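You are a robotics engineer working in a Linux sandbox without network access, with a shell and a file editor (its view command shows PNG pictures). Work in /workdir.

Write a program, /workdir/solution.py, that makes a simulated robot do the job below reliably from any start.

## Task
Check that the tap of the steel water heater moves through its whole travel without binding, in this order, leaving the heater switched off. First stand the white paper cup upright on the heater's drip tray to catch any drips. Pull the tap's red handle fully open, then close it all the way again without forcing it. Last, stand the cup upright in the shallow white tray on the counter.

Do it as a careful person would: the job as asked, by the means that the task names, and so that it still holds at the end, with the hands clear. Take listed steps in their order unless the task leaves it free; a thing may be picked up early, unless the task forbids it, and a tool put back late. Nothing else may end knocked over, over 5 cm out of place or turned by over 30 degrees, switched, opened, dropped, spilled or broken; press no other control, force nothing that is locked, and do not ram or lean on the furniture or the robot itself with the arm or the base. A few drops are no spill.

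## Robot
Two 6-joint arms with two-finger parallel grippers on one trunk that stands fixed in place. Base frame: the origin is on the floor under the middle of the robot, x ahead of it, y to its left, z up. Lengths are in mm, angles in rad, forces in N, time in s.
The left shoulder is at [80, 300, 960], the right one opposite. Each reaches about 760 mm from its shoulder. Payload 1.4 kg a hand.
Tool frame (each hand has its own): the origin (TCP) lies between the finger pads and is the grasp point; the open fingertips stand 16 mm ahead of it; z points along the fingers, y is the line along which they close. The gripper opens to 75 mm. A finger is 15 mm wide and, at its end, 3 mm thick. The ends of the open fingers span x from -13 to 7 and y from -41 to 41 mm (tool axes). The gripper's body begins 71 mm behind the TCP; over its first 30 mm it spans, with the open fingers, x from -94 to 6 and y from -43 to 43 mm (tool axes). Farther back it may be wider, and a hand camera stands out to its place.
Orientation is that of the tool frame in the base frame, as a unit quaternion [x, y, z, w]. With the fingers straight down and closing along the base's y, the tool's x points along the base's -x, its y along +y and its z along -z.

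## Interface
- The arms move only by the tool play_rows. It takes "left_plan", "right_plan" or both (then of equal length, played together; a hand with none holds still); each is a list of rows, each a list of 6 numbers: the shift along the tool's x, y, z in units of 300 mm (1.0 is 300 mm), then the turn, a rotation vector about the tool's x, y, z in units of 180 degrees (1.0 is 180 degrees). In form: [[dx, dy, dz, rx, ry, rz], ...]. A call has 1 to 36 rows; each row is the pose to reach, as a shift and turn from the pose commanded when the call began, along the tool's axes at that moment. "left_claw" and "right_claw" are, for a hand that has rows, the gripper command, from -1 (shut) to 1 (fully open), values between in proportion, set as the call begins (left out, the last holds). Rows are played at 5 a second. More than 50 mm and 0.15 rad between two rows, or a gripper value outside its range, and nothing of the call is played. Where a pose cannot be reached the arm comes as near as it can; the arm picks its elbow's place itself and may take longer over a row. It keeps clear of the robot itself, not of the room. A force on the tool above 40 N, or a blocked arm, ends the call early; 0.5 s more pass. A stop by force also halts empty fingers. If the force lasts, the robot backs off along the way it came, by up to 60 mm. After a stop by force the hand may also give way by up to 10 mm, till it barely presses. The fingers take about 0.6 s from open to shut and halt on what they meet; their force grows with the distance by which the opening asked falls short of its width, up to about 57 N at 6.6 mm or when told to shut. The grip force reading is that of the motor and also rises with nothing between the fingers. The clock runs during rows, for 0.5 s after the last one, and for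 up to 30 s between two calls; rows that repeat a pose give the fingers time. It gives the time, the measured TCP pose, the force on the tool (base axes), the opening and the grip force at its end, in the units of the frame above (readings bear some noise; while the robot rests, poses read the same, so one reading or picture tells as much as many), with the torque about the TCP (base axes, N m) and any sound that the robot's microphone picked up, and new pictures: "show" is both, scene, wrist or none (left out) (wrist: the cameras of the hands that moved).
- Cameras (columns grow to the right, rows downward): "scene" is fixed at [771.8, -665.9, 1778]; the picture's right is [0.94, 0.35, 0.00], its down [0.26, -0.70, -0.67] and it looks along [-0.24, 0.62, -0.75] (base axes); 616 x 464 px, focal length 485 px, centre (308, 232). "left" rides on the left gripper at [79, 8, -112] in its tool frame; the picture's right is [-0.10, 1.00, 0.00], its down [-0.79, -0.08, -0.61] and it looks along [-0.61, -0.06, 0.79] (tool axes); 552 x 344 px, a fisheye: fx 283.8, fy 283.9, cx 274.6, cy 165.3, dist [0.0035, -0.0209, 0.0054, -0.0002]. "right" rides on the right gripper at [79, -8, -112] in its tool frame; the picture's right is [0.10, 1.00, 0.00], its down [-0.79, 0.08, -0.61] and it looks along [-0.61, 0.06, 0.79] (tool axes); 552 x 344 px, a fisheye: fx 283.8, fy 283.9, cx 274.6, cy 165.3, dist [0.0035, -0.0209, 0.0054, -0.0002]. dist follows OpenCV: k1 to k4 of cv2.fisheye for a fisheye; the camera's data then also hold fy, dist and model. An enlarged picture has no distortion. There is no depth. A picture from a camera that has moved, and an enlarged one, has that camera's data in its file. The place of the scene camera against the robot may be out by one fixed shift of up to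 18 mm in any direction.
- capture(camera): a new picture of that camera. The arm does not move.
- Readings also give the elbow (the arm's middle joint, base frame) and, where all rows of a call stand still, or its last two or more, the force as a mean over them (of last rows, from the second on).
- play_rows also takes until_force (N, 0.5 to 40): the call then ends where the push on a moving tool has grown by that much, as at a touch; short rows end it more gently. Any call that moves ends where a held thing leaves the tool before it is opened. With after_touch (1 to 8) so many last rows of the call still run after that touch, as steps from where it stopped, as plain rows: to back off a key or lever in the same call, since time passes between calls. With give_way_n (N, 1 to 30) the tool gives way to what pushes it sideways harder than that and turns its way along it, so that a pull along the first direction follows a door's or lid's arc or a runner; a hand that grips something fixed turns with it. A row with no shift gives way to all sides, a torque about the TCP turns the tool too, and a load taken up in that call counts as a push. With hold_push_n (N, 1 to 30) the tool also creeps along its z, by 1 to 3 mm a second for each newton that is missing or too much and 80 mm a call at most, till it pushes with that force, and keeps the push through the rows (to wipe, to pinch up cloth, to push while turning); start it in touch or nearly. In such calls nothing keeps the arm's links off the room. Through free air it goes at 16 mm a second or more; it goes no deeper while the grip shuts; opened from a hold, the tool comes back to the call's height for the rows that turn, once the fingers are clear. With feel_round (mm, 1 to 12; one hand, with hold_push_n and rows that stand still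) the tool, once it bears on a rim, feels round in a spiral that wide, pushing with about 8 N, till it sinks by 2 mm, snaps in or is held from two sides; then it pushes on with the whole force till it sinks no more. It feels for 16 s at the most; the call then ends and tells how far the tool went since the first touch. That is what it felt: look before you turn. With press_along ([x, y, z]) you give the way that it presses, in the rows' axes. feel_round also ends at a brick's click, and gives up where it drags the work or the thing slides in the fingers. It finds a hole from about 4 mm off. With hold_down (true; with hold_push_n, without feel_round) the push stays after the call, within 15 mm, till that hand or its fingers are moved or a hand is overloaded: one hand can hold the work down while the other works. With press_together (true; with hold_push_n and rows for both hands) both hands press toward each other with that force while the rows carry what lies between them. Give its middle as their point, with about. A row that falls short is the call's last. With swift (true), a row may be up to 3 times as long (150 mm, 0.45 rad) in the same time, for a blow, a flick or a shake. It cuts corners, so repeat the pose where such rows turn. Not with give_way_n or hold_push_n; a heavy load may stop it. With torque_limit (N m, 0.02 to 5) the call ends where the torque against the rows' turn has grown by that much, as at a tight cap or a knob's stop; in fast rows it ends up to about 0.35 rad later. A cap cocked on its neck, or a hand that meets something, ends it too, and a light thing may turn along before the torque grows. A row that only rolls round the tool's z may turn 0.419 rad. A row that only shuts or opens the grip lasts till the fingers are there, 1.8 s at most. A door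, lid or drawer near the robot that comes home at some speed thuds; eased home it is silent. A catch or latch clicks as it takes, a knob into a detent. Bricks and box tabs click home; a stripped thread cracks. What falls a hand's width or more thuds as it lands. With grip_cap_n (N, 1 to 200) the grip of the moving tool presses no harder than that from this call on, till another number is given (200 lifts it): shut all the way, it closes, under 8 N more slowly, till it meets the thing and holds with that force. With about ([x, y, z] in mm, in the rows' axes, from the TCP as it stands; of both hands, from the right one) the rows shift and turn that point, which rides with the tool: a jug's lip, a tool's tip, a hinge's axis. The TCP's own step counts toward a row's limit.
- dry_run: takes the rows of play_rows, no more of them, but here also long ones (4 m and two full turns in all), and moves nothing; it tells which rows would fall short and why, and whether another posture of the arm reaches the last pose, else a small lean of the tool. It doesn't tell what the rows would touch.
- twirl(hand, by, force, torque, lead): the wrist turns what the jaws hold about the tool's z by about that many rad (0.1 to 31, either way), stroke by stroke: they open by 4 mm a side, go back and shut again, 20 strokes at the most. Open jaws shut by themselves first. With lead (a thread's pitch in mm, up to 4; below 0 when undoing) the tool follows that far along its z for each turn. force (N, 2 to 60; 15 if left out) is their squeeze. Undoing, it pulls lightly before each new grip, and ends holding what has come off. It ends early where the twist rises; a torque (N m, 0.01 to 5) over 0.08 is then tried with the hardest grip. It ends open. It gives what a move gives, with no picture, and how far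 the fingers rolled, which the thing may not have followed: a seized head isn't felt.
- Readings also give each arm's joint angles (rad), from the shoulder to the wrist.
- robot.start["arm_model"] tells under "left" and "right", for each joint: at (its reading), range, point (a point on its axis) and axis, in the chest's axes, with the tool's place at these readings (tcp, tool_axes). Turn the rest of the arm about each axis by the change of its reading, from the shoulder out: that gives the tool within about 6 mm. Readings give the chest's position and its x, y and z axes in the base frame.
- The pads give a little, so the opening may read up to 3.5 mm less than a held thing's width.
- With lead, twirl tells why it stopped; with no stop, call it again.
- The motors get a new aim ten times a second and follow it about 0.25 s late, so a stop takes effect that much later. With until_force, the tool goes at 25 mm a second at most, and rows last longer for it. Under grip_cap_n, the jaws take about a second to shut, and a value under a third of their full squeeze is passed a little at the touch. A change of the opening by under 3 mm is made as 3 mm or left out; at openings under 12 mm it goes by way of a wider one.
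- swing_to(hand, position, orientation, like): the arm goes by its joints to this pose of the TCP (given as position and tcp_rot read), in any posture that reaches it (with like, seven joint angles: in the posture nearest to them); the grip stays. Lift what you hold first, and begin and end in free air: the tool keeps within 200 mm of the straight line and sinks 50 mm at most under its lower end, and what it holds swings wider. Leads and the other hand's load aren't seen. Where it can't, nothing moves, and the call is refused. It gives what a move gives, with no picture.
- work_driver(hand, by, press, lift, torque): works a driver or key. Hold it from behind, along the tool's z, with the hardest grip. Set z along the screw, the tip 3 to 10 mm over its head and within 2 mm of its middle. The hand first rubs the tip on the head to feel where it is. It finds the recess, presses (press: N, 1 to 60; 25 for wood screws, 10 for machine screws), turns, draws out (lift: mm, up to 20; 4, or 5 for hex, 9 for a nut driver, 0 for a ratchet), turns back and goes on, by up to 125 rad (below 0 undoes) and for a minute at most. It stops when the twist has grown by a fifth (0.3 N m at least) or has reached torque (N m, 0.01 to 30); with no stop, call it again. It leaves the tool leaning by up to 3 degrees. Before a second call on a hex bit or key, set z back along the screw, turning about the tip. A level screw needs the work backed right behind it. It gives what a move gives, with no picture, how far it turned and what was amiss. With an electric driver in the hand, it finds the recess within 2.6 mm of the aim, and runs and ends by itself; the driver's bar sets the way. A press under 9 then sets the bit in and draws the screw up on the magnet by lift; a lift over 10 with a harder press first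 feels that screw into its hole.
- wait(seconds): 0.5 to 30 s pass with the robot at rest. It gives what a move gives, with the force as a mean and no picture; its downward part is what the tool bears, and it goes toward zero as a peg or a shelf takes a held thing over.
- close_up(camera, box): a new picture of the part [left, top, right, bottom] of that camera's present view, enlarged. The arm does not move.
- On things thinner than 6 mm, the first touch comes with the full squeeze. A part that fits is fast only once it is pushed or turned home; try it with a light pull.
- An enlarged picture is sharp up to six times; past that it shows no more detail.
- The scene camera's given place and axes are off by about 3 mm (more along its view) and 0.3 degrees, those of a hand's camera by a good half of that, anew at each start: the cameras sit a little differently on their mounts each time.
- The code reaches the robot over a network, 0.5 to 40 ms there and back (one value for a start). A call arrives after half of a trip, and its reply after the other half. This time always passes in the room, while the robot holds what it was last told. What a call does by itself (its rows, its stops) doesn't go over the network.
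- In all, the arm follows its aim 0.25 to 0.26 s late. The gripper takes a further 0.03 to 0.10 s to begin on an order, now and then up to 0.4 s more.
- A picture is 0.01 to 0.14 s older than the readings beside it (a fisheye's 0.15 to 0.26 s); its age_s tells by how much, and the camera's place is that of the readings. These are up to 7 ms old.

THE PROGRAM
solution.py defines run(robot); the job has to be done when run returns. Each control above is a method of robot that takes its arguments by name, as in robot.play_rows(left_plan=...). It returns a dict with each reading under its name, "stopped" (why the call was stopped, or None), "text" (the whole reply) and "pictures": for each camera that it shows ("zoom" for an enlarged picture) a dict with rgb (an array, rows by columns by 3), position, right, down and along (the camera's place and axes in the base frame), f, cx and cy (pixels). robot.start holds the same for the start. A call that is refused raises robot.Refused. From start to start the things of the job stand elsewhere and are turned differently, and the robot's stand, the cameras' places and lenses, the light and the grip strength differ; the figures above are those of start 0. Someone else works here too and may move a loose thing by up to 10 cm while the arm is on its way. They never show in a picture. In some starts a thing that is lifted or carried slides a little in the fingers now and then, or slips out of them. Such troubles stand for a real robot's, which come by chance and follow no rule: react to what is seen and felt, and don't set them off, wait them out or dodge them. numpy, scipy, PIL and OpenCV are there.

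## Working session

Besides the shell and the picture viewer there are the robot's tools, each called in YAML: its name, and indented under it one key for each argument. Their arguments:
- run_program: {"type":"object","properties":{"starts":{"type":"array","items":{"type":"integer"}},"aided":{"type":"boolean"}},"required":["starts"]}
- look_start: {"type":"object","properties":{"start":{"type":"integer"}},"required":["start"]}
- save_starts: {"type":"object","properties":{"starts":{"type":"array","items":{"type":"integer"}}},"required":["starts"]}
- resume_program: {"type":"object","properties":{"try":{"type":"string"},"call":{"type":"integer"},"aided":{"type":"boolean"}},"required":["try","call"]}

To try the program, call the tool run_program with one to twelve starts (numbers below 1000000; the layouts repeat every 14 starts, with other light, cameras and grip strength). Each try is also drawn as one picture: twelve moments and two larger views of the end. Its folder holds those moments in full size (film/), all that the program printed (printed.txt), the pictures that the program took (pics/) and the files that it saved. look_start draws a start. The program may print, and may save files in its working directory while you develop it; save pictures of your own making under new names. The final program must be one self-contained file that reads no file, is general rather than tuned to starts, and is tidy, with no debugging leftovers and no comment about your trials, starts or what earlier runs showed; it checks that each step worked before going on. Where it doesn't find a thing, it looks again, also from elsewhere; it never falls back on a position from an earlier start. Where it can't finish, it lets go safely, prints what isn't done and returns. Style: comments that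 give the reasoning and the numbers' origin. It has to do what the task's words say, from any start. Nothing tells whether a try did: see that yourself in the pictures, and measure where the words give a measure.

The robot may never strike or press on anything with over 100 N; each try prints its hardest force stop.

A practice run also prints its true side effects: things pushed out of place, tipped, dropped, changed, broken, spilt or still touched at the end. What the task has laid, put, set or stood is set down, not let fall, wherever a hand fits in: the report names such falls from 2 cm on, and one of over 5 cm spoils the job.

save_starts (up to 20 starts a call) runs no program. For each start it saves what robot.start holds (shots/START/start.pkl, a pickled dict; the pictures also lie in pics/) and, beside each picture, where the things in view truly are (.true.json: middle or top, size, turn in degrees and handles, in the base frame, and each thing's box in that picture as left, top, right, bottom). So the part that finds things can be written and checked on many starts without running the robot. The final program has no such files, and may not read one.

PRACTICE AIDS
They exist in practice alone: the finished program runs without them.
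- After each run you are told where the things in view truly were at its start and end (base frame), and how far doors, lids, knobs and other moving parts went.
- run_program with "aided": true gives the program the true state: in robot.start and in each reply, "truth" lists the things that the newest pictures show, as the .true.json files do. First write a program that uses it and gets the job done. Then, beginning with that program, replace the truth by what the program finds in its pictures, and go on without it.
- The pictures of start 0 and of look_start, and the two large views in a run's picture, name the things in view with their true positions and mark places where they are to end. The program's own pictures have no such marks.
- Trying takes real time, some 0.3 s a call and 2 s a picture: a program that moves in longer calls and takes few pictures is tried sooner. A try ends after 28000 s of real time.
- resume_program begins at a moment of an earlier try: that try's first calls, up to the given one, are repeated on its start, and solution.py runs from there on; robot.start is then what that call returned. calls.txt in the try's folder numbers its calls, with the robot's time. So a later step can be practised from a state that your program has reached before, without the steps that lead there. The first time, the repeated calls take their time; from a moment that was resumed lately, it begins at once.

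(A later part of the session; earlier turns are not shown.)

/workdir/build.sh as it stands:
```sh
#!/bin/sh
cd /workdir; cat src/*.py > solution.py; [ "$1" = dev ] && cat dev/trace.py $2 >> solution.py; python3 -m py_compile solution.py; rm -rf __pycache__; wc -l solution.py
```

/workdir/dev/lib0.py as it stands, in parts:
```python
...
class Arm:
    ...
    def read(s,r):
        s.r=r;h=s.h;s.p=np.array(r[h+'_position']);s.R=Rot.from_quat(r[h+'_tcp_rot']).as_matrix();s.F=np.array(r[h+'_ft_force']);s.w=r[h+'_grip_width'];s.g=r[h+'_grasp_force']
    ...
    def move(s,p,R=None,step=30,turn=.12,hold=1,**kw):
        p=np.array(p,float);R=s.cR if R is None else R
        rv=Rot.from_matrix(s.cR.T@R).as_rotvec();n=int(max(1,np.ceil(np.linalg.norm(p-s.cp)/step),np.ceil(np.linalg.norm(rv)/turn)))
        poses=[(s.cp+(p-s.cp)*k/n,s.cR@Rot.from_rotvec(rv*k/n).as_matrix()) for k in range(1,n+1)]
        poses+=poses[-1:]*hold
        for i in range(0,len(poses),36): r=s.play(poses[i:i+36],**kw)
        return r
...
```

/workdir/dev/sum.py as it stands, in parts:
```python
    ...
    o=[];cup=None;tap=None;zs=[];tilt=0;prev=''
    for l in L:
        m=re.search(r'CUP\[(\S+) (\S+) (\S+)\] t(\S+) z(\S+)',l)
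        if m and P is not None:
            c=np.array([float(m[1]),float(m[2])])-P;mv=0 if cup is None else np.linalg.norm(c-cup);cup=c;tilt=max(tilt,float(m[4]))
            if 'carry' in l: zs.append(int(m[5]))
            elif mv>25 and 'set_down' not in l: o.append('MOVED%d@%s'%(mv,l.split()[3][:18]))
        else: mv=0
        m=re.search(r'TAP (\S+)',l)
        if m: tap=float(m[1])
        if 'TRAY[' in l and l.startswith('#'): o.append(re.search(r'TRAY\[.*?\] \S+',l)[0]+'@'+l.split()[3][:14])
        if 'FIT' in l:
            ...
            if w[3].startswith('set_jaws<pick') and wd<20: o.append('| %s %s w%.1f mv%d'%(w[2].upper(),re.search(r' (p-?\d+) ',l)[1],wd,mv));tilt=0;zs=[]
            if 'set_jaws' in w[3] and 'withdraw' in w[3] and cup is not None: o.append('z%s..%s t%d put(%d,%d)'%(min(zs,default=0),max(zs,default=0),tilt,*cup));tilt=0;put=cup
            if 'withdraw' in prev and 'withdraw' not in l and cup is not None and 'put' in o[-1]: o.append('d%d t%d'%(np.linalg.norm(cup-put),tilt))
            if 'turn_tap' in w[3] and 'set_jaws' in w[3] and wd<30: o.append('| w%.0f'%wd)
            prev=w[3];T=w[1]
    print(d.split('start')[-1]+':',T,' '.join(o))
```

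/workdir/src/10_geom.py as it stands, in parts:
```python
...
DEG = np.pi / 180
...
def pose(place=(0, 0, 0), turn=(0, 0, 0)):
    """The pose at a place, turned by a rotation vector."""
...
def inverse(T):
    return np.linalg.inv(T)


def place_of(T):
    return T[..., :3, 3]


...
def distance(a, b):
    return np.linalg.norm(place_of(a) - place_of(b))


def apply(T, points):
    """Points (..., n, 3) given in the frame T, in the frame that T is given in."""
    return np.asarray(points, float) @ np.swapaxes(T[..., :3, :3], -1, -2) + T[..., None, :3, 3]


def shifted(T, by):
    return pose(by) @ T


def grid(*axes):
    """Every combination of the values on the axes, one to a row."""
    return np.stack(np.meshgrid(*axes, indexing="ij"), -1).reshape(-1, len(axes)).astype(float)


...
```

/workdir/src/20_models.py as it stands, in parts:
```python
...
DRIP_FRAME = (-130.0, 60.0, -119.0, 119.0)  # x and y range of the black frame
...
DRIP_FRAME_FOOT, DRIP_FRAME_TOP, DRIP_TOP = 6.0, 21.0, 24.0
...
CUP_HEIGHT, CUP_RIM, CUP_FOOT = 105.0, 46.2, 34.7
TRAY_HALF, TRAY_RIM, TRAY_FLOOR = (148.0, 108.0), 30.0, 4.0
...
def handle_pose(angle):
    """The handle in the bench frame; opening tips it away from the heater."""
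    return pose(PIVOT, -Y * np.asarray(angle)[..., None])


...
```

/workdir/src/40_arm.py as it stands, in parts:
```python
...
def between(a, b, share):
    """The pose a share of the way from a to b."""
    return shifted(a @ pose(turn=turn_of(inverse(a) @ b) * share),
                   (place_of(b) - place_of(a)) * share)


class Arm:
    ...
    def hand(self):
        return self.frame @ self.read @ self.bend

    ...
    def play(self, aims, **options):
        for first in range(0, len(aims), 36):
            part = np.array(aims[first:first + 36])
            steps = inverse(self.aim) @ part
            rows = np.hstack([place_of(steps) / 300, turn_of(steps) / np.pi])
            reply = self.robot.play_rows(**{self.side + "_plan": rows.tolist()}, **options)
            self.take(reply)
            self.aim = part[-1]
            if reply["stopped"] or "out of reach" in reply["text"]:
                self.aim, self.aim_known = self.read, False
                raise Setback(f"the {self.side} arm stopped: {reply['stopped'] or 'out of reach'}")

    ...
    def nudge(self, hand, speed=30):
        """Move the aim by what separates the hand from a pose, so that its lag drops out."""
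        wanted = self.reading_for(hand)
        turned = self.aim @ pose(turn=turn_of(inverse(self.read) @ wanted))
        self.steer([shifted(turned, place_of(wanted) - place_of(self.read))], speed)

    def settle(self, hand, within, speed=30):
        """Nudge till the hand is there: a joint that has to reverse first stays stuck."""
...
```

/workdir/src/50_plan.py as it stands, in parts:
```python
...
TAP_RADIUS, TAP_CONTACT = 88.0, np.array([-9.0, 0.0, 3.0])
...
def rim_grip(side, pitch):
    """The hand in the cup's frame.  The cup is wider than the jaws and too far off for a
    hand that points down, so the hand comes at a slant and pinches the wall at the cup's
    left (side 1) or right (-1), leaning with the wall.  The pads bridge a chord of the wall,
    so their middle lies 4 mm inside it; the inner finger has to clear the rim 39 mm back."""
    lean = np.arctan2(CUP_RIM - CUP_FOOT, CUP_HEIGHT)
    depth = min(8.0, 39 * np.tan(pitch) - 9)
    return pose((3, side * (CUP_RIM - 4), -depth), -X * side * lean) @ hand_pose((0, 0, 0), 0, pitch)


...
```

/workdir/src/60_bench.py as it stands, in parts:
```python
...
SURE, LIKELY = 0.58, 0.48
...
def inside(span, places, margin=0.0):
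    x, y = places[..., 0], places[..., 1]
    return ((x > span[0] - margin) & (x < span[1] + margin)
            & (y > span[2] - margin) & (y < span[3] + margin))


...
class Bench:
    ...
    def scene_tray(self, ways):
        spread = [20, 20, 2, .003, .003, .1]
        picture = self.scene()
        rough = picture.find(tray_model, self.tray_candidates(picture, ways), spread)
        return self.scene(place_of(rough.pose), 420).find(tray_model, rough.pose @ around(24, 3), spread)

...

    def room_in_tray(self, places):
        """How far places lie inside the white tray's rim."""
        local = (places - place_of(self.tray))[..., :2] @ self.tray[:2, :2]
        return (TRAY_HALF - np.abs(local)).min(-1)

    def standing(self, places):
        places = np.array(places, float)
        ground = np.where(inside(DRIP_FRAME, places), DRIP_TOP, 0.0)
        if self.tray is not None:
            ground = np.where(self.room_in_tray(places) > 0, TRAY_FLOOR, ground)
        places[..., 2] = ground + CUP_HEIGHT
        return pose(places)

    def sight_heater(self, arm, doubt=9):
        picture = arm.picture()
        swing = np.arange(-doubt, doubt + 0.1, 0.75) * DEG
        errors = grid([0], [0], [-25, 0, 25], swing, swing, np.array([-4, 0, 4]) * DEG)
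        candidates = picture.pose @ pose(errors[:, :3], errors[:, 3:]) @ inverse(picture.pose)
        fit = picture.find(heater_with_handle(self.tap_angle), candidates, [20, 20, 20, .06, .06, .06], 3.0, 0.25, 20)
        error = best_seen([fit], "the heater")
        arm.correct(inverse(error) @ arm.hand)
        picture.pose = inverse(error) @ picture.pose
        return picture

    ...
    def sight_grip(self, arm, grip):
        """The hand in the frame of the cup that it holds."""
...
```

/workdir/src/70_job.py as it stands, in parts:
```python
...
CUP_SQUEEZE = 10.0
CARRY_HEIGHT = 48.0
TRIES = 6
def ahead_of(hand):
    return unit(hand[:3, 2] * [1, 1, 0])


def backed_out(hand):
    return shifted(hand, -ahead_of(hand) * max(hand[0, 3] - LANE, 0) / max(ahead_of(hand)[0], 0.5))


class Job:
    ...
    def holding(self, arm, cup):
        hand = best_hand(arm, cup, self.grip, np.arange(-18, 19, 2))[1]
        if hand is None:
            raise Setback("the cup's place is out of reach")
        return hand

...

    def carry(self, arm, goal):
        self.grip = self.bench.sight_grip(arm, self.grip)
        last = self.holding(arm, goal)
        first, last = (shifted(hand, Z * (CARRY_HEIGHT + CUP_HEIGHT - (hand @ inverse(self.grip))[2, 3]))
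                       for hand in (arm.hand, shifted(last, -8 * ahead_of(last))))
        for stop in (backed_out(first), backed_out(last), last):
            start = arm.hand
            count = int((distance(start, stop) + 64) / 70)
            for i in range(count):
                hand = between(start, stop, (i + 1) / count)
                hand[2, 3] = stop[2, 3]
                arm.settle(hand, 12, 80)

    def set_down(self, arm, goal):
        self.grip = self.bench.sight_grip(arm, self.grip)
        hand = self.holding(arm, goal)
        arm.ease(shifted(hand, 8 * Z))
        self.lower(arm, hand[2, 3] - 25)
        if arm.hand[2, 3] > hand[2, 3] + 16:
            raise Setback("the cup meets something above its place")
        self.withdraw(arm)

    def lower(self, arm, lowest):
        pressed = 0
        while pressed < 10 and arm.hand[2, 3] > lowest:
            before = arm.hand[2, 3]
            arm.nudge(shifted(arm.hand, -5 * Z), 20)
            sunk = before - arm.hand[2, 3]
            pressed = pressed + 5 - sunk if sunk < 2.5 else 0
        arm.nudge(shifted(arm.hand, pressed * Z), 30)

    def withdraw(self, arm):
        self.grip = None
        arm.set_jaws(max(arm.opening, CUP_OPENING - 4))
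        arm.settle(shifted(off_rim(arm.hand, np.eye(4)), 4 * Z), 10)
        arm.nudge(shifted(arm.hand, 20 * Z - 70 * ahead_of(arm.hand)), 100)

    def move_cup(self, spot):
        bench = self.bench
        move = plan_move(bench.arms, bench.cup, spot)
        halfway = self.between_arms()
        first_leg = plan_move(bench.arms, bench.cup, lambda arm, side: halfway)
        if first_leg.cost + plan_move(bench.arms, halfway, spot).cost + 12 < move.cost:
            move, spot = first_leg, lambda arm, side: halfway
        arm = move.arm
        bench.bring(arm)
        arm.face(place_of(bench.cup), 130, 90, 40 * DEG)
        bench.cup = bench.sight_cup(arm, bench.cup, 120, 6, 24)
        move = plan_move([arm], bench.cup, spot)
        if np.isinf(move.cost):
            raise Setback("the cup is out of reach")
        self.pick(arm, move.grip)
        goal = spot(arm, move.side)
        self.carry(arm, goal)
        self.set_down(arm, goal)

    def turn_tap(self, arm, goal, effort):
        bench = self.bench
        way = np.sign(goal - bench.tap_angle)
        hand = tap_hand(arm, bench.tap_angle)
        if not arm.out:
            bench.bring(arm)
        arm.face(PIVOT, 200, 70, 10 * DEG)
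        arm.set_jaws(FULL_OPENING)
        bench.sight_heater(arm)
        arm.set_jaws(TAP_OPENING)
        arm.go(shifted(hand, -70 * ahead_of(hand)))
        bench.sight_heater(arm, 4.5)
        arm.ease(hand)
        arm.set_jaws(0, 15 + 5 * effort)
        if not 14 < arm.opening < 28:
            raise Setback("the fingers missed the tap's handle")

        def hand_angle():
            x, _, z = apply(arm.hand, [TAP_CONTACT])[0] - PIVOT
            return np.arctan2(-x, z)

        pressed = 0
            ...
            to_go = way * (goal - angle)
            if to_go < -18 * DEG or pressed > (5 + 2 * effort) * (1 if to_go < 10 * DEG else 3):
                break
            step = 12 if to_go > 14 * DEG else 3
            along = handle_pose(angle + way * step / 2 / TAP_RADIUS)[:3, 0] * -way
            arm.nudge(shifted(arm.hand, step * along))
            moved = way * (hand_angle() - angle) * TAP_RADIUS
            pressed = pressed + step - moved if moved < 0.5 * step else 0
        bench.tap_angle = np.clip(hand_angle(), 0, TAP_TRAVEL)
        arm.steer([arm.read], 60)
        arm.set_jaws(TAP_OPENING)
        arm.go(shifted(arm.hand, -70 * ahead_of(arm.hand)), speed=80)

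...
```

```bash
cd /workdir && cat > dev/lg.sh <<'E'
#!/bin/sh
# lg.sh run start from-regex to-regex [nth]
awk -v a="$3" -v b="$4" -v n="${5:-1}" '!on&&$0~a{c++;on=1} on&&c==n{print} on&&$0~b{on=0}' /workdir/runs/$1_start$2/log.txt | sed -e 's/<move_cup//; s/ g[0-9]*//; s/ [0-9]*s \([lr]\) / /; s/ F\[[^]]*\]//; s/ turn \[.*//; s/ FIT [a-z_]*//; s/\(lag\[[^]]*\]\)\[[^]]*\]/\1/; s/settle</s</' | cut -c1-130
E
chmod +x dev/lg.sh; dev/lg.sh 009 3 'sight_cup<pick' 'set_jaws<withdraw'; dev/lg.sh 009 4 'set_jaws<pick.*w7' 'sight_grip<set_down'; python3 - <<'E'
import re,glob,numpy as np
for d in sorted(glob.glob('/workdir/runs/009*')):
    prev=None;o=[];tap=0
    for l in open(d+'/log.txt'):
        if not l.startswith('#'): continue
        m=re.search(r'TAP (\S+)',l);tap=float(m[1]) if m else tap
        lag=np.array(re.search(r'lag\[(.*?)\]',l)[1].split(),float);F=np.array(re.search(r'F\[(.*?)\]',l)[1].split(),float);h=np.array(re.search(r' h\[(.*?)\]',l)[1].split(),float)
        if ' turn_tap h' in l and float(re.search(r' w(-?\d\S*)',l)[1])<30:
            a=np.radians(tap);t=np.array([-np.cos(a),0,-np.sin(a)])
            if tap>54 or tap<5: o.append('%.0f:%.0f/%.0fN'%(tap,-lag@t,-F@t))
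    print(d[-2:],' '.join(o))
E
```

```text
  f07 sight_cup<pick 0.76 [ -6.8 177.8 105.1] axis [-0.5 -0.3]
#13 s<pick h[-14 219 123] y1 p23 lag[-5 -1 0] w30.2
#14 ease<pick h[-11 220 119] y1 p23 lag[-3 -1 3] w30.2
#15 ease<pick h[-8 219 106] y1 p24 lag[-1 -1 5] w30.2
#16 s<ease<pick h[-7 219 98] y-0 p26 lag[-1 -1 6] w30.2
#17 set_jaws<pick h[-7 219 98] y-0 p26 lag[-0 -1 6] w8.6 CUP[692 245 913] t1 z0
#18 s<pick h[-10 219 116] y0 p23 lag[-0 -1 -9] w6.6 CUP[705 244 929] t11 z8
#19 s<pick h[-11 220 130] y0 p22 lag[-1 0 -11] w6.6 CUP[706 246 943] t13 z21
  f08 sight_grip<carry 0.75 [-12.3 175.6 139. ] axis [-14.9  -0.5]
#21 s<carry h[-70 220 149] y0 p22 lag[-0 1 -7] w6.4 CUP[650 247 963] t16 z38
#22 s<carry h[-130 220 145] y1 p22 lag[0 1 -6] w6.4 CUP[590 246 959] t16 z35
#23 s<carry h[-131 167 151] y-14 p26 lag[-1 3 1] w6.4 CUP[575 193 964] t12 z41
#24 s<carry h[-130 112 144] y-31 p33 lag[-2 4 1] w6.1 CUP[564 141 956] t10 z34
#25 s<carry h[-82 81 146] y-32 p33 lag[-1 2 4] w6.1 CUP[612 110 957] t10 z35
#26 s<carry h[-37 55 145] y-31 p33 lag[-2 3 5] w6.1 CUP[658 84 956] t10 z35
  f09 sight_grip<set_down 0.66 [-56.1  12.9 147.4] axis [-8.7  3.6]
#28 ease<set_down h[-42 54 135] y-19 p37 lag[-1 2 1] w6.2 CUP[657 81 946] t5 z29
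#29 s<ease<set_down h[-48 54 138] y-9 p40 lag[-1 2 4] w6.2 CUP[656 78 949] t2 z34
#30 s<ease<set_down h[-48 54 137] y-9 p40 lag[-1 1 7] w6.2 CUP[656 78 948] t2 z34
#31 s<ease<set_down h[-48 54 133] y-9 p41 lag[-1 1 6] w6.2 CUP[655 78 943] t1 z30
#32 lower<set_down h[-48 55 127] y-9 p41 lag[-1 1 4] w6.2 CUP[655 78 937] t1 z24
#33 lower<set_down h[-46 53 126] y-9 p40 lag[2 -0 8] w6.2 CUP[658 77 937] t1 z23
#34 lower<set_down h[-45 53 126] y-9 p39 lag[3 -1 13] w6.2 CUP[658 77 937] t1 z24
#35 lower<set_down h[-42 53 125] y-9 p39 lag[5 -1 18] w6.2 CUP[660 76 937] t1 z24
#36 lower<set_down h[-47 54 127] y-9 p41 lag[0 1 5] w6.2 CUP[654 78 937] t1 z23
#37 set_jaws<withdraw<set_down h[-47 55 126] y-9 p40 lag[0 2 5] w26.2 CUP[652 78 937] t0 z24
#145 set_jaws<pick h[-76 52 121] y30 p28 lag[2 0 8] w7.0 CUP[645 35 938] t2 z24
#146 s<pick h[-80 50 137] y30 p26 lag[1 1 -9] w7.0 CUP[643 35 953] t4 z37
#147 s<pick h[-81 49 150] y30 p24 lag[-0 -0 -14] w7.0 CUP[643 36 966] t5 z48
  f30 sight_grip<carry 0.73 [-65.3  11.  159.1] axis [-6.9 -3.8]
#149 s<carry h[-127 20 150] y31 p24 lag[2 -0 -8] w6.5 CUP[600 6 966] t7 z48
#150 s<carry h[-129 -41 145] y25 p25 lag[1 3 -6] w6.5 CUP[593 -56 963] t6 z45
#151 s<carry h[-127 -108 145] y18 p26 lag[3 2 -4] w6.5 CUP[591 -125 963] t5 z45
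#152 s<carry h[-131 -174 144] y12 p29 lag[1 1 -4] w4.9 CUP[587 -190 961] t7 z41
#153 s<carry h[-129 -237 143] y6 p30 lag[2 2 -4] w4.3 CUP[589 -254 959] t9 z38
#154 s<carry h[-133 -300 137] y-1 p33 lag[-1 3 -10] w4.3 CUP[580 -319 953] t7 z34
#155 s<carry h[-61 -304 155] y-1 p32 lag[-1 1 2] w4.3 CUP[652 -322 972] t8 z52
#156 s<carry h[-62 -303 148] y-1 p32 lag[-1 -1 7] w4.3 CUP[652 -322 965] t8 z45
#157 s<carry h[8 -301 141] y-1 p32 lag[-2 1 5] w3.2 CUP[727 -320 957] t10 z35
  f31 sight_grip<set_down 0.62 [   9.3 -344.7  145.8] axis [-9.7 -1.5]
13 4:2/6N 56:6/4N 57:8/3N 59:8/2N 60:8/6N 60:12/9N 60:13/10N 60:0/2N 5:-2/-8N 3:-3/-7N 1:-2/-8N -0:-3/-12N -0:-6/-15N -0:-7/-19N -0:-7/-14N -0:-6/-14N -0:-7/-17N -0:-7/-13N -0:-6/-12N -0:-7/-18N -0:-8/-16N -0:-7/-15N -0:-7/-16N -0:-1/-4N
t2 4:2/7N 56:7/4N 58:8/4N 59:9/3N 60:10/5N 60:12/7N 60:14/7N 60:14/5N 60:0/0N 4:-3/-6N 2:-3/-8N -0:-3/-8N -0:-4/-13N -0:-6/-17N -0:-6/-13N -0:-5/-12N -0:-7/-16N -0:-6/-15N -0:-6/-11N -0:-7/-15N -0:-7/-15N -0:-7/-12N -0:-8/-15N -0:-1/-5N
t3 4:2/13N 56:7/3N 58:8/5N 60:8/3N 60:11/7N 60:13/9N 60:1/2N 54:-1/-5N 4:-3/-11N 2:-3/-12N -0:-3/-6N -0:-4/-12N -0:-5/-13N -0:-6/-11N -0:-6/-12N -0:-5/-1N -0:-7/-12N -0:-8/-11N -0:0/6N
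t4 55:6/4N 58:4/4N 60:4/3N 60:7/6N 60:9/6N 60:11/8N 60:0/0N 54:-2/-5N 4:-3/-9N 3:-3/-8N 2:-4/-8N 0:-4/-7N -0:-4/-11N -0:-7/-13N -0:-8/-14N -0:-9/-13N -0:-10/-15N -0:-10/-11N -0:-11/-6N -0:-12/-9N -0:-13/-13N 0:-2/-3N
t7 54:4/4N 55:6/5N 57:6/5N 60:4/4N 60:8/8N 60:10/8N 60:0/3N 54:-4/-6N 3:-3/-8N 1:-2/-8N -0:-4/-11N -0:-5/-14N -0:-5/-14N -0:-5/-16N -0:-5/-12N -0:-6/-14N -0:-5/-7N -0:-7/-14N -0:-7/-12N -0:-7/-14N -0:-6/-14N -0:-1/-1N
t8 56:-2/4N 57:-1/5N 59:-1/3N 60:1/4N 60:3/10N 60:6/12N 60:0/4N 54:-0/-5N 4:-3/-10N 2:-4/-10N -0:-4/-16N -0:-6/-14N -0:-6/-11N -0:-6/-10N 0:-1/3N
```

```bash
cd /workdir && cat > dev/tapsum.py <<'E'
import re,glob,sys,numpy as np
for d in sorted(glob.glob('/workdir/runs/%s*'%sys.argv[1])):
    o=[];tap=0;n=0;at=False
    for l in open(d+'/log.txt'):
        if not l.startswith('#'): continue
        m=re.search(r'TAP (\S+)',l);old=tap;tap=float(m[1]) if m else tap
        F=np.array(re.search(r'F\[(.*?)\]',l)[1].split(),float);h=np.array(re.search(r' h\[(.*?)\]',l)[1].split(),float)
        if re.search(r' (turn_tap|swing_tap\S*) h',l) and float(re.search(r' w(-?\d\S*)',l)[1])<30:
            p=np.radians(float(re.search(r' p(-?\d+) ',l)[1]));c=h+3*np.array([np.cos(p),0,-np.sin(p)])+9*np.array([np.sin(p),0,np.cos(p)]);a=np.degrees(np.arctan2(-c[0],c[2]-262))
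            if (tap>59.9 or tap<0.1) and tap!=old and not at: at=True;n=0;fm=0;o.append('%d@%.0f r%.0f'%(tap,a,np.hypot(c[0],c[2]-262)))
            if at: n+=1;fm=max(fm,np.linalg.norm(F))
        elif at: at=False;o.append('+%d %.0fN ->%.0f;'%(n-2,fm,a))
    print(d.split('start')[-1],' '.join(o))
E
python3 dev/tapsum.py 009
```

```text
13 60@62 r90 +2 14N ->62; 0@-2 r87 +11 20N ->-17;
2 60@63 r90 +3 10N ->77; 0@-3 r91 +11 18N ->-18;
3 60@62 r88 +2 13N ->62; 0@-4 r91 +7 15N ->-11;
4 60@62 r86 +2 12N ->63; 0@-3 r91 +9 16N ->-10;
7 60@62 r88 +2 13N ->62; 0@-5 r87 +10 17N ->-19;
8 60@64 r81 +1 19N ->65; 0@1 r94 +3 17N ->0;
```

```bash
cd /workdir && python3 - <<'E'
p='src/70_job.py';s=open(p).read()
old=s[s.index('        pressed = 0\n        for _ in range(40):'):s.index('        bench.tap_angle = np.clip')]
s=s.replace(old,'''        pressed = 0
        for _ in range(40):
            angle = hand_angle()
            to_go = way * (goal - angle)
            step, limit = (12, 15) if to_go > 13 * DEG else (2.5, 2.2)
            if to_go < -(8 + 3 * effort) * DEG:
                break
            along = handle_pose(angle + way * step / 2 / TAP_RADIUS)[:3, 0] * -way
            arm.nudge(shifted(arm.hand, step * along))
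            pressed = max(0, 0.7 * pressed + 0.85 * step - way * (hand_angle() - angle) * TAP_RADIUS)
            if pressed > limit + effort:
                break
''')
s=s.replace("15 + 5 * effort","20 + 5 * effort")
old=s[s.index('    def carry('):s.index('    def set_down')]
s=s.replace(old,'''    def carry(self, arm, goal):
        bench = self.bench
        self.grip, seen_at = bench.sight_grip(arm, self.grip), arm.opening
        last = self.holding(arm, goal)
        last = shifted(last, -8 * ahead_of(last))
        for stop in (backed_out(arm.hand), backed_out(last), last):
            start = arm.hand
            count = int((np.linalg.norm(place_of(stop - start)[:2]) + 55) / 60)
            for i in range(count):
                if abs(arm.opening - seen_at) > 1.2:
                    self.grip, seen_at = bench.sight_grip(arm, self.grip), arm.opening
                hands = np.array([arm.hand, between(start, stop, (i + 1) / count)])
                middles = apply(hands @ inverse(self.grip), [-Z * CUP_HEIGHT / 2])[:, 0]
                below = bench.ground(middles, CUP_FOOT + 25).max()
                hands[:, 2, 3] += below + CARRY_GAP + CUP_HEIGHT / 2 - middles[:, 2]
                if hands[0, 2, 3] > arm.hand[2, 3] + 7:
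                    arm.settle(hands[0], 6)
                arm.settle(hands[1], 12, 80)

''')
s=s.replace("CARRY_HEIGHT = 48.0","CARRY_GAP = 24.0")
s=s.replace('''        self.carry(arm, goal)
        self.set_down(arm, goal)

    def turn''','''        self.carry(arm, goal)
        if spot == self.in_tray and bench.tray_has_moved():
            goal = spot(arm, move.side)
            self.carry(arm, goal)
        self.set_down(arm, goal)

    def turn''')
open(p,'w').write(s)
p='src/60_bench.py';s=open(p).read()
old=s[s.index('    def standing('):s.index('    def sight_heater')]
s=s.replace(old,'''    def ground(self, places, margin=0):
        """The height of what a cup stands on at these places, or of all within a margin."""
        height = np.where(inside(DRIP_FRAME, places, margin), DRIP_TOP, 0.0)
        if self.tray is None:
            return height
        return np.where(self.room_in_tray(places) > -margin, TRAY_RIM if margin else TRAY_FLOOR, height)

    def standing(self, places):
        places = np.array(places, float)
        places[..., 2] = self.ground(places) + CUP_HEIGHT
        return pose(places)

''')
s=s.replace('''    def room_in_tray''','''    def tray_has_moved(self):
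        nearby = np.arange(-130, 131, 8)
        fit = self.scene_tray(grid(nearby, nearby, [0], np.arange(0, 180, 5) * DEG) + [*self.tray[:2, 3], 0, 0])
        moved = fit.score > SURE and distance(fit.pose, self.tray) > 20
        if moved:
            self.tray = fit.pose
        return moved

    def room_in_tray''')
open(p,'w').write(s)
p='src/40_arm.py';s=open(p).read()
s=s.replace('''                self.aim, self.aim_known = self.read, False
''','''                self.aim, self.aim_known = self.read, bool(reply["stopped"])
''')
open(p,'w').write(s)
p='src/50_plan.py';s=open(p).read()
s=s.replace("min(8.0, 39 * np.tan(pitch) - 9)","min(39 * np.tan(pitch) - 9, 12 * np.tan(pitch))")
open(p,'w').write(s)
p='dev/sum.py';s=open(p).read()
s=s.replace("if 'carry' in l: zs.append(int(m[5]))","""if 'carry' in l:
                g=24 if abs(c[1])<154 and c[0]>-165 else 0
                if TR is not None:
                    q=c+P-TR[:2];a=np.radians(TR[2])
                    if abs(q@[np.cos(a),np.sin(a)])<185 and abs(q@[-np.sin(a),np.cos(a)])<145: g=30
                zs.append(int(m[5])-g)""")
s=s.replace("    for l in L:\n","    TR=None\n    for l in L:\n        m=re.search(r'TRAY\\[(\\S+) (\\S+) \\S+\\] (\\S+)',l)\n        if m: TR=np.array([m[1],m[2],m[3]],float)\n")
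s=s.replace("put(%d,%d)'%(","w%.1f put(%d,%d)'%(").replace("tilt,*cup))","tilt,pw,*cup))").replace("prev=w[3];","prev=w[3];pw=wd;")
s=s.replace("o.append('tap%.1f/%s(%s)'%(-float(re.search(r'turn \\[(.*?)\\]',l)[1].split()[1]),tap,sc[1:]))","a=-float(re.search(r'turn \\[(.*?)\\]',l)[1].split()[1]);x='tap%.0f'%a+('/%s(%s)'%(tap,sc[1:]) if float(sc)<.75 or tap is not None and abs(tap-a)>.5 else '');o+=[x]*(x!=o[-1])")
open(p,'w').write(s)
E
./build.sh dev
```

```text
1156 solution.py
```

run_program:
  starts: [1,5,6,9,10,12,14,17,18,25]
  aided: true

```text
start 1: the program ran to its end; ended at 244 s after 167 calls; force stops 0; side effects: none; picture: runs/010_start1/film.png
truly, at the start (base frame, mm): paper cup middle [550.0, 425.0, 913.0], turned -106.0 degrees; hot water drip tray top [660.0, 70.0, 884.0], turned -90.0 degrees; hot water tap middle [700.0, 70.0, 1182.0], turned to 0.0 degrees (shut 0.0, open 60.0); tasting tray top [688.0, -267.0, 864.0], turned 145.0 degrees; tasting tray middle [688.0, -267.0, 875.0], turned 145.0 degrees; sauce dish middle [590.0, 750.0, 874.0], turned 180.0 degrees; soy sauce pump plunger middle [696.0, 590.0, 1064.0], slid to -0.0 (shut 0.0, open 13.0); sauce cupboard door middle [479.0, -201.0, 471.0], turned to 0.0 degrees (shut 0.0, open 105.0); sauce dish middle [710.0, 750.0, 874.0], turned 180.0 degrees
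truly, at the end (base frame, mm): paper cup middle [690.0, -251.0, 917.0], turned -172.0 degrees; hot water drip tray top [660.0, 70.0, 884.0], turned -90.0 degrees; hot water tap middle [700.0, 70.0, 1182.0], turned to -0.0 degrees (shut 0.0, open 60.0); tasting tray middle [688.0, -267.0, 875.0], turned 145.0 degrees; sauce dish middle [590.0, 750.0, 874.0], turned 180.0 degrees; soy sauce pump plunger middle [696.0, 590.0, 1064.0], slid to -0.0 (shut 0.0, open 13.0); sauce cupboard door middle [479.0, -201.0, 471.0], turned to 0.0 degrees (shut 0.0, open 105.0); sauce dish middle [710.0, 750.0, 874.0], turned 180.0 degrees
truly, parts that move: hot water tap turns from 0 (shut) to 60 (open) degrees: 0 at the start, 0 to 60 on the way, -0 at the end; soy sauce pump plunger slides from 0 (shut) to 13 (open) mm: -0 at the start, -0 to -0 on the way, -0 at the end; sauce cupboard door turns from 0 (shut) to 105 (open) degrees: 0 at the start, 0 to 0 on the way, 0 at the end; instant water heater power switch turns from 0 (shut) to 90 (open) degrees: 0 at the start, 0 to 0 on the way, 0 at the end; dial turns from 0 (shut) to 355 (open) degrees: 0 at the start, 0 to 0 on the way, 0 at the end

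start 5: the program ran to its end; ended at 236 s after 156 calls; force stops 0; side effects: none; picture: runs/010_start5/film.png
truly, at the start (base frame, mm): paper cup middle [499.0, 247.0, 913.0], turned -3.0 degrees; hot water drip tray top [660.0, 70.0, 884.0], turned -90.0 degrees; hot water tap middle [700.0, 70.0, 1182.0], turned to 0.0 degrees (shut 0.0, open 60.0); tasting tray top [636.0, -301.0, 864.0], turned 86.0 degrees; tasting tray middle [636.0, -301.0, 875.0], turned 86.0 degrees; sauce cupboard door middle [479.0, -201.0, 471.0], turned to 0.0 degrees (shut 0.0, open 105.0)
truly, at the end (base frame, mm): paper cup middle [598.0, -219.0, 917.0], turned -38.0 degrees; hot water drip tray top [660.0, 70.0, 884.0], turned -90.0 degrees; hot water tap middle [700.0, 70.0, 1182.0], turned to -0.0 degrees (shut 0.0, open 60.0); tasting tray top [636.0, -301.0, 864.0], turned 86.0 degrees; tasting tray middle [636.0, -301.0, 875.0], turned 86.0 degrees; sauce cupboard door middle [479.0, -201.0, 471.0], turned to 0.0 degrees (shut 0.0, open 105.0)
truly, parts that move: hot water tap turns from 0 (shut) to 60 (open) degrees: 0 at the start, 0 to 60 on the way, -0 at the end; sauce cupboard door turns from 0 (shut) to 105 (open) degrees: 0 at the start, 0 to 0 on the way, 0 at the end; instant water heater power switch turns from 0 (shut) to 90 (open) degrees: 0 at the start, 0 to 0 on the way, 0 at the end; soy sauce pump plunger slides from 0 (shut) to 13 (open) mm: -0 at the start, -0 to -0 on the way, -0 at the end; dial turns from 0 (shut) to 355 (open) degrees: 0 at the start, 0 to 0 on the way, 0 at the end

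start 6: the program ran to its end; ended at 253 s after 161 calls; force stops 0; side effects: none; picture: runs/010_start6/film.png
truly, at the start (base frame, mm): paper cup middle [555.0, 431.0, 913.0], turned 14.0 degrees; hot water drip tray top [660.0, 70.0, 884.0], turned -90.0 degrees; hot water tap middle [700.0, 70.0, 1182.0], turned to 0.0 degrees (shut 0.0, open 60.0); tasting tray top [597.0, -230.0, 864.0], turned -11.0 degrees; tasting tray middle [597.0, -230.0, 875.0], turned -11.0 degrees; sauce dish middle [590.0, 750.0, 874.0], turned 180.0 degrees; noodle boiler power switch middle [487.0, -685.0, 920.0], turned to 0.0 degrees (shut 0.0, open 90.0); sauce cupboard door middle [479.0, -201.0, 471.0], turned to 0.0 degrees (shut 0.0, open 105.0); soy sauce pump plunger middle [696.0, 590.0, 1064.0], slid to -0.0 (shut 0.0, open 13.0)
truly, at the end (base frame, mm): paper cup middle [527.0, -177.0, 917.0], turned -42.0 degrees; hot water drip tray top [660.0, 70.0, 884.0], turned -90.0 degrees; hot water tap middle [700.0, 70.0, 1182.0], turned to -0.0 degrees (shut 0.0, open 60.0); tasting tray top [597.0, -230.0, 864.0], turned -11.0 degrees; tasting tray middle [597.0, -230.0, 875.0], turned -11.0 degrees; sauce dish middle [590.0, 750.0, 874.0], turned 180.0 degrees; noodle boiler power switch middle [487.0, -685.0, 920.0], turned to 0.0 degrees (shut 0.0, open 90.0); sauce cupboard door middle [479.0, -201.0, 471.0], turned to 0.0 degrees (shut 0.0, open 105.0); soy sauce pump plunger middle [696.0, 590.0, 1064.0], slid to -0.0 (shut 0.0, open 13.0)
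truly, parts that move: hot water tap turns from 0 (shut) to 60 (open) degrees: 0 at the start, 0 to 60 on the way, -0 at the end; noodle boiler power switch turns from 0 (shut) to 90 (open) degrees: 0 at the start, 0 to 0 on the way, 0 at the end; sauce cupboard door turns from 0 (shut) to 105 (open) degrees: 0 at the start, 0 to 0 on the way, 0 at the end; soy sauce pump plunger slides from 0 (shut) to 13 (open) mm: -0 at the start, -0 to -0 on the way, -0 at the end; instant water heater power switch turns from 0 (shut) to 90 (open) degrees: 0 at the start, 0 to 0 on the way, 0 at the end; dial turns from 0 (shut) to 355 (open) degrees: 0 at the start, 0 to 0 on the way, 0 at the end

start 9: the program ran to its end; ended at 247 s after 165 calls; force stops 0; side effects: none; picture: runs/010_start9/film.png
truly, at the start (base frame, mm): paper cup middle [544.0, 350.0, 913.0], turned -103.0 degrees; hot water drip tray top [660.0, 20.0, 884.0], turned -90.0 degrees; hot water tap middle [700.0, 20.0, 1182.0], turned to 0.0 degrees (shut 0.0, open 60.0); tasting tray top [712.0, -336.0, 864.0], turned -8.0 degrees; sauce dish middle [590.0, 700.0, 874.0], turned 180.0 degrees; tasting tray middle [712.0, -336.0, 875.0], turned -8.0 degrees; soy sauce pump plunger middle [696.0, 540.0, 1064.0], slid to -0.0 (shut 0.0, open 13.0); sauce dish middle [710.0, 700.0, 874.0], turned 180.0 degrees; sauce cupboard door middle [479.0, -251.0, 471.0], turned to 0.0 degrees (shut 0.0, open 105.0)
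truly, at the end (base frame, mm): paper cup middle [696.0, -334.0, 917.0], turned -158.0 degrees; hot water drip tray top [660.0, 20.0, 884.0], turned -90.0 degrees; hot water tap middle [700.0, 20.0, 1182.0], turned to -0.0 degrees (shut 0.0, open 60.0); sauce dish middle [590.0, 700.0, 874.0], turned 180.0 degrees; tasting tray middle [712.0, -336.0, 875.0], turned -8.0 degrees; soy sauce pump plunger middle [696.0, 540.0, 1064.0], slid to -0.0 (shut 0.0, open 13.0); sauce dish middle [710.0, 700.0, 874.0], turned 180.0 degrees; sauce cupboard door middle [479.0, -251.0, 471.0], turned to 0.0 degrees (shut 0.0, open 105.0)
truly, parts that move: hot water tap turns from 0 (shut) to 60 (open) degrees: 0 at the start, 0 to 60 on the way, -0 at the end; soy sauce pump plunger slides from 0 (shut) to 13 (open) mm: -0 at the start, -0 to -0 on the way, -0 at the end; sauce cupboard door turns from 0 (shut) to 105 (open) degrees: 0 at the start, 0 to 0 on the way, 0 at the end; instant water heater power switch turns from 0 (shut) to 90 (open) degrees: 0 at the start, 0 to 0 on the way, 0 at the end; dial turns from 0 (shut) to 355 (open) degrees: 0 at the start, 0 to 0 on the way, 0 at the end

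start 10: the program ran to its end; ended at 330 s after 220 calls; force stops 0; side effects: none; picture: runs/010_start10/film.png
truly, at the start (base frame, mm): paper cup middle [710.0, 297.0, 913.0], turned 42.0 degrees; hot water drip tray top [660.0, 70.0, 884.0], turned -90.0 degrees; hot water tap middle [700.0, 70.0, 1182.0], turned to 0.0 degrees (shut 0.0, open 60.0); tasting tray top [696.0, -280.0, 864.0], turned 100.0 degrees; tasting tray middle [696.0, -280.0, 875.0], turned 100.0 degrees; sauce cupboard door middle [479.0, -201.0, 471.0], turned to 0.0 degrees (shut 0.0, open 105.0); tasting bowl middle [629.0, 244.0, 515.0], turned -88.0 degrees
truly, at the end (base frame, mm): paper cup middle [695.0, -267.0, 917.0], turned -1.0 degrees; hot water drip tray top [660.0, 70.0, 884.0], turned -90.0 degrees; hot water tap middle [700.0, 70.0, 1182.0], turned to 0.0 degrees (shut 0.0, open 60.0); tasting tray top [696.0, -280.0, 864.0], turned 100.0 degrees; tasting tray middle [696.0, -280.0, 875.0], turned 100.0 degrees; sauce cupboard door middle [479.0, -201.0, 471.0], turned to 0.0 degrees (shut 0.0, open 105.0)
truly, parts that move: hot water tap turns from 0 (shut) to 60 (open) degrees: 0 at the start, 0 to 60 on the way, 0 at the end; sauce cupboard door turns from 0 (shut) to 105 (open) degrees: 0 at the start, 0 to 0 on the way, 0 at the end; instant water heater power switch turns from 0 (shut) to 90 (open) degrees: 0 at the start, 0 to 0 on the way, 0 at the end; soy sauce pump plunger slides from 0 (shut) to 13 (open) mm: -0 at the start, -0 to -0 on the way, -0 at the end; dial turns from 0 (shut) to 355 (open) degrees: 0 at the start, 0 to 0 on the way, 0 at the end; noodle boiler left basket lift slides from 0 (shut) to 165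 (open) mm: 0 at the start, 0 to 0 on the way, 0 at the end
Setback: something holds up the right hand.

start 12: the program ran to its end; ended at 246 s after 159 calls; force stops 0; side effects: none; picture: runs/010_start12/film.png
truly, at the start (base frame, mm): paper cup middle [562.0, 523.0, 913.0], turned -41.0 degrees; hot water drip tray top [660.0, 120.0, 884.0], turned -90.0 degrees; hot water tap middle [700.0, 120.0, 1182.0], turned to 0.0 degrees (shut 0.0, open 60.0); tasting tray top [659.0, -221.0, 864.0], turned -75.0 degrees; tasting tray middle [659.0, -221.0, 875.0], turned -75.0 degrees; noodle boiler power switch middle [487.0, -635.0, 920.0], turned to 0.0 degrees (shut 0.0, open 90.0); sauce dish middle [590.0, 800.0, 874.0], turned 180.0 degrees; sauce cupboard door middle [479.0, -151.0, 471.0], turned to 0.0 degrees (shut 0.0, open 105.0)
truly, at the end (base frame, mm): paper cup middle [603.0, -155.0, 917.0], turned -104.0 degrees; hot water drip tray top [660.0, 120.0, 884.0], turned -90.0 degrees; hot water tap middle [700.0, 120.0, 1182.0], turned to -0.0 degrees (shut 0.0, open 60.0); tasting tray middle [659.0, -221.0, 875.0], turned -75.0 degrees; noodle boiler power switch middle [487.0, -635.0, 920.0], turned to 0.0 degrees (shut 0.0, open 90.0); sauce dish middle [590.0, 800.0, 874.0], turned 180.0 degrees; sauce cupboard door middle [479.0, -151.0, 471.0], turned to 0.0 degrees (shut 0.0, open 105.0)
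truly, parts that move: hot water tap turns from 0 (shut) to 60 (open) degrees: 0 at the start, 0 to 60 on the way, -0 at the end; noodle boiler power switch turns from 0 (shut) to 90 (open) degrees: 0 at the start, 0 to 0 on the way, 0 at the end; sauce cupboard door turns from 0 (shut) to 105 (open) degrees: 0 at the start, 0 to 0 on the way, 0 at the end; instant water heater power switch turns from 0 (shut) to 90 (open) degrees: 0 at the start, 0 to 0 on the way, 0 at the end; soy sauce pump plunger slides from 0 (shut) to 13 (open) mm: -0 at the start, -0 to -0 on the way, -0 at the end; dial turns from 0 (shut) to 355 (open) degrees: 0 at the start, 0 to 0 on the way, 0 at the end

start 14: the program ran to its end; ended at 232 s after 156 calls; force stops 0; side effects: none; picture: runs/010_start14/film.png
truly, at the start (base frame, mm): paper cup middle [511.0, 311.0, 913.0], turned 160.0 degrees; hot water drip tray top [660.0, 20.0, 884.0], turned -90.0 degrees; hot water tap middle [700.0, 20.0, 1182.0], turned to 0.0 degrees (shut 0.0, open 60.0); tasting tray top [603.0, -277.0, 864.0], turned 30.0 degrees; tasting tray middle [603.0, -277.0, 875.0], turned 30.0 degrees
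truly, at the end (base frame, mm): paper cup middle [615.0, -274.0, 917.0], turned 106.0 degrees; hot water drip tray top [660.0, 20.0, 884.0], turned -90.0 degrees; hot water tap middle [700.0, 20.0, 1182.0], turned to 0.1 degrees (shut 0.0, open 60.0); tasting tray top [603.0, -277.0, 864.0], turned 30.0 degrees; tasting tray middle [603.0, -277.0, 875.0], turned 30.0 degrees
truly, parts that move: hot water tap turns from 0 (shut) to 60 (open) degrees: 0 at the start, 0 to 60 on the way, 0.1 at the end; instant water heater power switch turns from 0 (shut) to 90 (open) degrees: 0 at the start, 0 to 0 on the way, 0 at the end; soy sauce pump plunger slides from 0 (shut) to 13 (open) mm: -0 at the start, -0 to -0 on the way, -0 at the end; dial turns from 0 (shut) to 355 (open) degrees: 0 at the start, 0 to 0 on the way, 0 at the end

start 17: the program ran to its end; ended at 227 s after 156 calls; force stops 0; side effects: none; picture: runs/010_start17/film.png
truly, at the start (base frame, mm): paper cup middle [694.0, 245.0, 913.0], turned -99.0 degrees; hot water drip tray top [660.0, 70.0, 884.0], turned -90.0 degrees; hot water tap middle [700.0, 70.0, 1182.0], turned to 0.0 degrees (shut 0.0, open 60.0); tasting tray top [615.0, -333.0, 864.0], turned 20.0 degrees; tasting tray middle [615.0, -333.0, 875.0], turned 20.0 degrees; noodle boiler power switch middle [487.0, -685.0, 920.0], turned to 0.0 degrees (shut 0.0, open 90.0); sauce cupboard door middle [479.0, -201.0, 471.0], turned to 0.0 degrees (shut 0.0, open 105.0); tasting bowl middle [629.0, 244.0, 515.0], turned -88.0 degrees
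truly, at the end (base frame, mm): paper cup middle [627.0, -338.0, 917.0], turned -164.0 degrees; hot water drip tray top [660.0, 70.0, 884.0], turned -90.0 degrees; hot water tap middle [700.0, 70.0, 1182.0], turned to -0.0 degrees (shut 0.0, open 60.0); tasting tray top [615.0, -333.0, 864.0], turned 20.0 degrees; tasting tray middle [615.0, -333.0, 875.0], turned 20.0 degrees; noodle boiler power switch middle [487.0, -685.0, 920.0], turned to 0.0 degrees (shut 0.0, open 90.0); sauce cupboard door middle [479.0, -201.0, 471.0], turned to 0.0 degrees (shut 0.0, open 105.0); tasting bowl middle [629.0, 244.0, 515.0], turned -88.0 degrees
truly, parts that move: hot water tap turns from 0 (shut) to 60 (open) degrees: 0 at the start, 0 to 60 on the way, -0 at the end; noodle boiler power switch turns from 0 (shut) to 90 (open) degrees: 0 at the start, 0 to 0 on the way, 0 at the end; sauce cupboard door turns from 0 (shut) to 105 (open) degrees: 0 at the start, 0 to 0 on the way, 0 at the end; instant water heater power switch turns from 0 (shut) to 90 (open) degrees: 0 at the start, 0 to 0 on the way, 0 at the end; soy sauce pump plunger slides from 0 (shut) to 13 (open) mm: -0 at the start, -0 to -0 on the way, -0 at the end; dial turns from 0 (shut) to 355 (open) degrees: 0 at the start, 0 to 0 on the way, 0 at the end; noodle boiler left basket lift slides from 0 (shut) to 165 (open) mm: 0 at the start, 0 to 0 on the way, 0 at the end

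start 18: the program ran to its end; ended at 266 s after 173 calls; force stops 0; side effects: none; picture: runs/010_start18/film.png
truly, at the start (base frame, mm): paper cup middle [794.0, 363.0, 913.0], turned -97.0 degrees; hot water drip tray top [660.0, 20.0, 884.0], turned -90.0 degrees; hot water tap middle [700.0, 20.0, 1182.0], turned to 0.0 degrees (shut 0.0, open 60.0); tasting tray top [768.0, -323.0, 864.0], turned -16.0 degrees; tasting tray middle [768.0, -323.0, 875.0], turned -16.0 degrees; soy sauce pump plunger middle [696.0, 540.0, 1064.0], slid to -0.0 (shut 0.0, open 13.0); sauce cupboard door middle [479.0, -251.0, 471.0], turned to 0.0 degrees (shut 0.0, open 105.0); sauce dish middle [590.0, 700.0, 874.0], turned 180.0 degrees; tasting bowl middle [628.0, 397.0, 515.0], turned -87.0 degrees
truly, at the end (base frame, mm): paper cup middle [724.0, -320.0, 917.0], turned -160.0 degrees; hot water drip tray top [660.0, 20.0, 884.0], turned -90.0 degrees; hot water tap middle [700.0, 20.0, 1182.0], turned to 0.0 degrees (shut 0.0, open 60.0); tasting tray top [768.0, -323.0, 864.0], turned -16.0 degrees; tasting tray middle [768.0, -323.0, 875.0], turned -16.0 degrees; soy sauce pump plunger middle [696.0, 540.0, 1064.0], slid to -0.0 (shut 0.0, open 13.0); sauce cupboard door middle [479.0, -251.0, 471.0], turned to 0.0 degrees (shut 0.0, open 105.0); sauce dish middle [590.0, 700.0, 874.0], turned 180.0 degrees; tasting bowl middle [628.0, 397.0, 515.0], turned -87.0 degrees
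truly, parts that move: hot water tap turns from 0 (shut) to 60 (open) degrees: 0 at the start, 0 to 60 on the way, 0 at the end; soy sauce pump plunger slides from 0 (shut) to 13 (open) mm: -0 at the start, -0 to -0 on the way, -0 at the end; sauce cupboard door turns from 0 (shut) to 105 (open) degrees: 0 at the start, 0 to 0 on the way, 0 at the end; instant water heater power switch turns from 0 (shut) to 90 (open) degrees: 0 at the start, 0 to 0 on the way, 0 at the end; dial turns from 0 (shut) to 355 (open) degrees: 0 at the start, 0 to 0 on the way, 0 at the end

start 25: the simulator could not run this start; take another
```

```bash
cd /workdir && python3 dev/sum.py 010; python3 dev/tapsum.py 010
```

```text
1: 242s | L p26 w8.6 mv1 z22..49 t4 w8.6 put(-37,16) d0 t0 tap-0 | w23 tap60 | w23 tap-0 f22:find_cup.56 | R p16 w9.4 mv4 z24..36 t7 w8.6 put(-10,-322) d1 t0 f33:find_cup.55
5: 236s | L p26 w6.7 mv2 z24..43 t4 w6.7 put(-30,8) d1 t0 tap-0 | w23 tap60 | w23 tap-0 | L p14 w7.7 mv1 z14..22 t10 w5.8 put(-102,-289) d0 t0 f34:find_cup.48 f35:find_cup.25
6: 253s f03:find_cup.45 f04:find_cup.26 f06:find_cup.32 | L p26 w7.0 mv2 z18..40 t4 w7.0 put(-38,11) d0 t0 tap-0 | w24 tap60 | w23 tap-0 | L p28 w5.0 mv5 f31:scene_tray.58 z19..27 t5 w5.0 put(-173,-247) d0 t0 f36:find_cup.45 f37:find_cup.25
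9: 245s f03:find_cup.60 | L p26 w7.0 mv4 z21..55 t4 w7.0 put(-38,11) d0 t0 tap-0 | w23 tap60 | w23 tap-0 | R p24 w7.3 mv1 z15..55 t6 w6.8 put(-4,-354) d0 t0
10: 328s | L p26 w7.4 mv2 z20..50 t6 w5.9 put(-28,4) d1 t0 tap-0 | w23 tap60 | w23 tap-0 **settle<ease<pick something holds up the right hand** z20..50 t0 w30.3 put(-29,4) d0 t0 f30:find_cup.61 | L p26 w7.8 mv6 z17..56 t5 w7.8 put(-183,-67) d1 t0 | R p31 w4.4 mv1 z22..56 t4 w4.1 put(-5,-337) d0 t0
12: 246s f07:sight_cup.61 | L p26 w6.1 mv2 z18..46 t5 w6.1 put(-34,9) d0 t0 tap-0 | w23 tap60 | w23 tap-0 | L p24 w6.9 mv5 f28:scene_tray.56 z17..27 t7 w6.8 put(-97,-275) d0 t0 f33:find_cup.44 f34:find_cup.31
14: 230s | L p26 w7.8 mv7 z19..50 t6 w7.4 put(-36,7) d0 t0 tap-0 | w23 tap60 | w24 tap-0 f22:find_cup.61 | R p24 w8.8 mv4 z19..39 t6 w8.7 put(-85,-294) d0 t0
17: 225s | L p26 w6.1 mv5 z20..50 t6 w6.1 put(-38,8) d0 t0 tap-0 | w22 tap60 | w23 tap-0 | R p19 w6.8 mv3 z18..51 t8 w6.8 put(-73,-408) d0 t0
18: 264s | L p19 w9.2 mv7 z9..50 t16 w7.1 put(-37,6) d0 t0 tap-0 | w23 tap60 | w24 tap-0 | R p24 w9.9 mv5 z14..43 t12 w6.5 put(24,-340) d0 t0
1 60@61 r88 +1 12N ->61; 0@-4 r92 +2 19N ->-4;
10 60@63 r85 +1 16N ->63; 0@-2 r92 +1 21N ->-0;
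12 60@63 r86 +1 13N ->63; 0@-1 r85 +1 18N ->-1;
14 60@63 r84 +1 21N ->62; 0@1 r91 +1 22N ->2;
17 60@62 r86 +2 13N ->63; 0@-1 r87 +2 23N ->-1;
18 60@62 r87 +1 9N ->62; 0@-5 r97 +3 19N ->-7;
5 60@61 r88 +1 11N ->61; 0@-3 r89 +2 18N ->-3;
6 60@61 r89 +1 11N ->61; 0@-2 r87 +2 22N ->-1;
9 60@62 r89 +1 15N ->62; 0@-3 r89 +3 19N ->-4;
```

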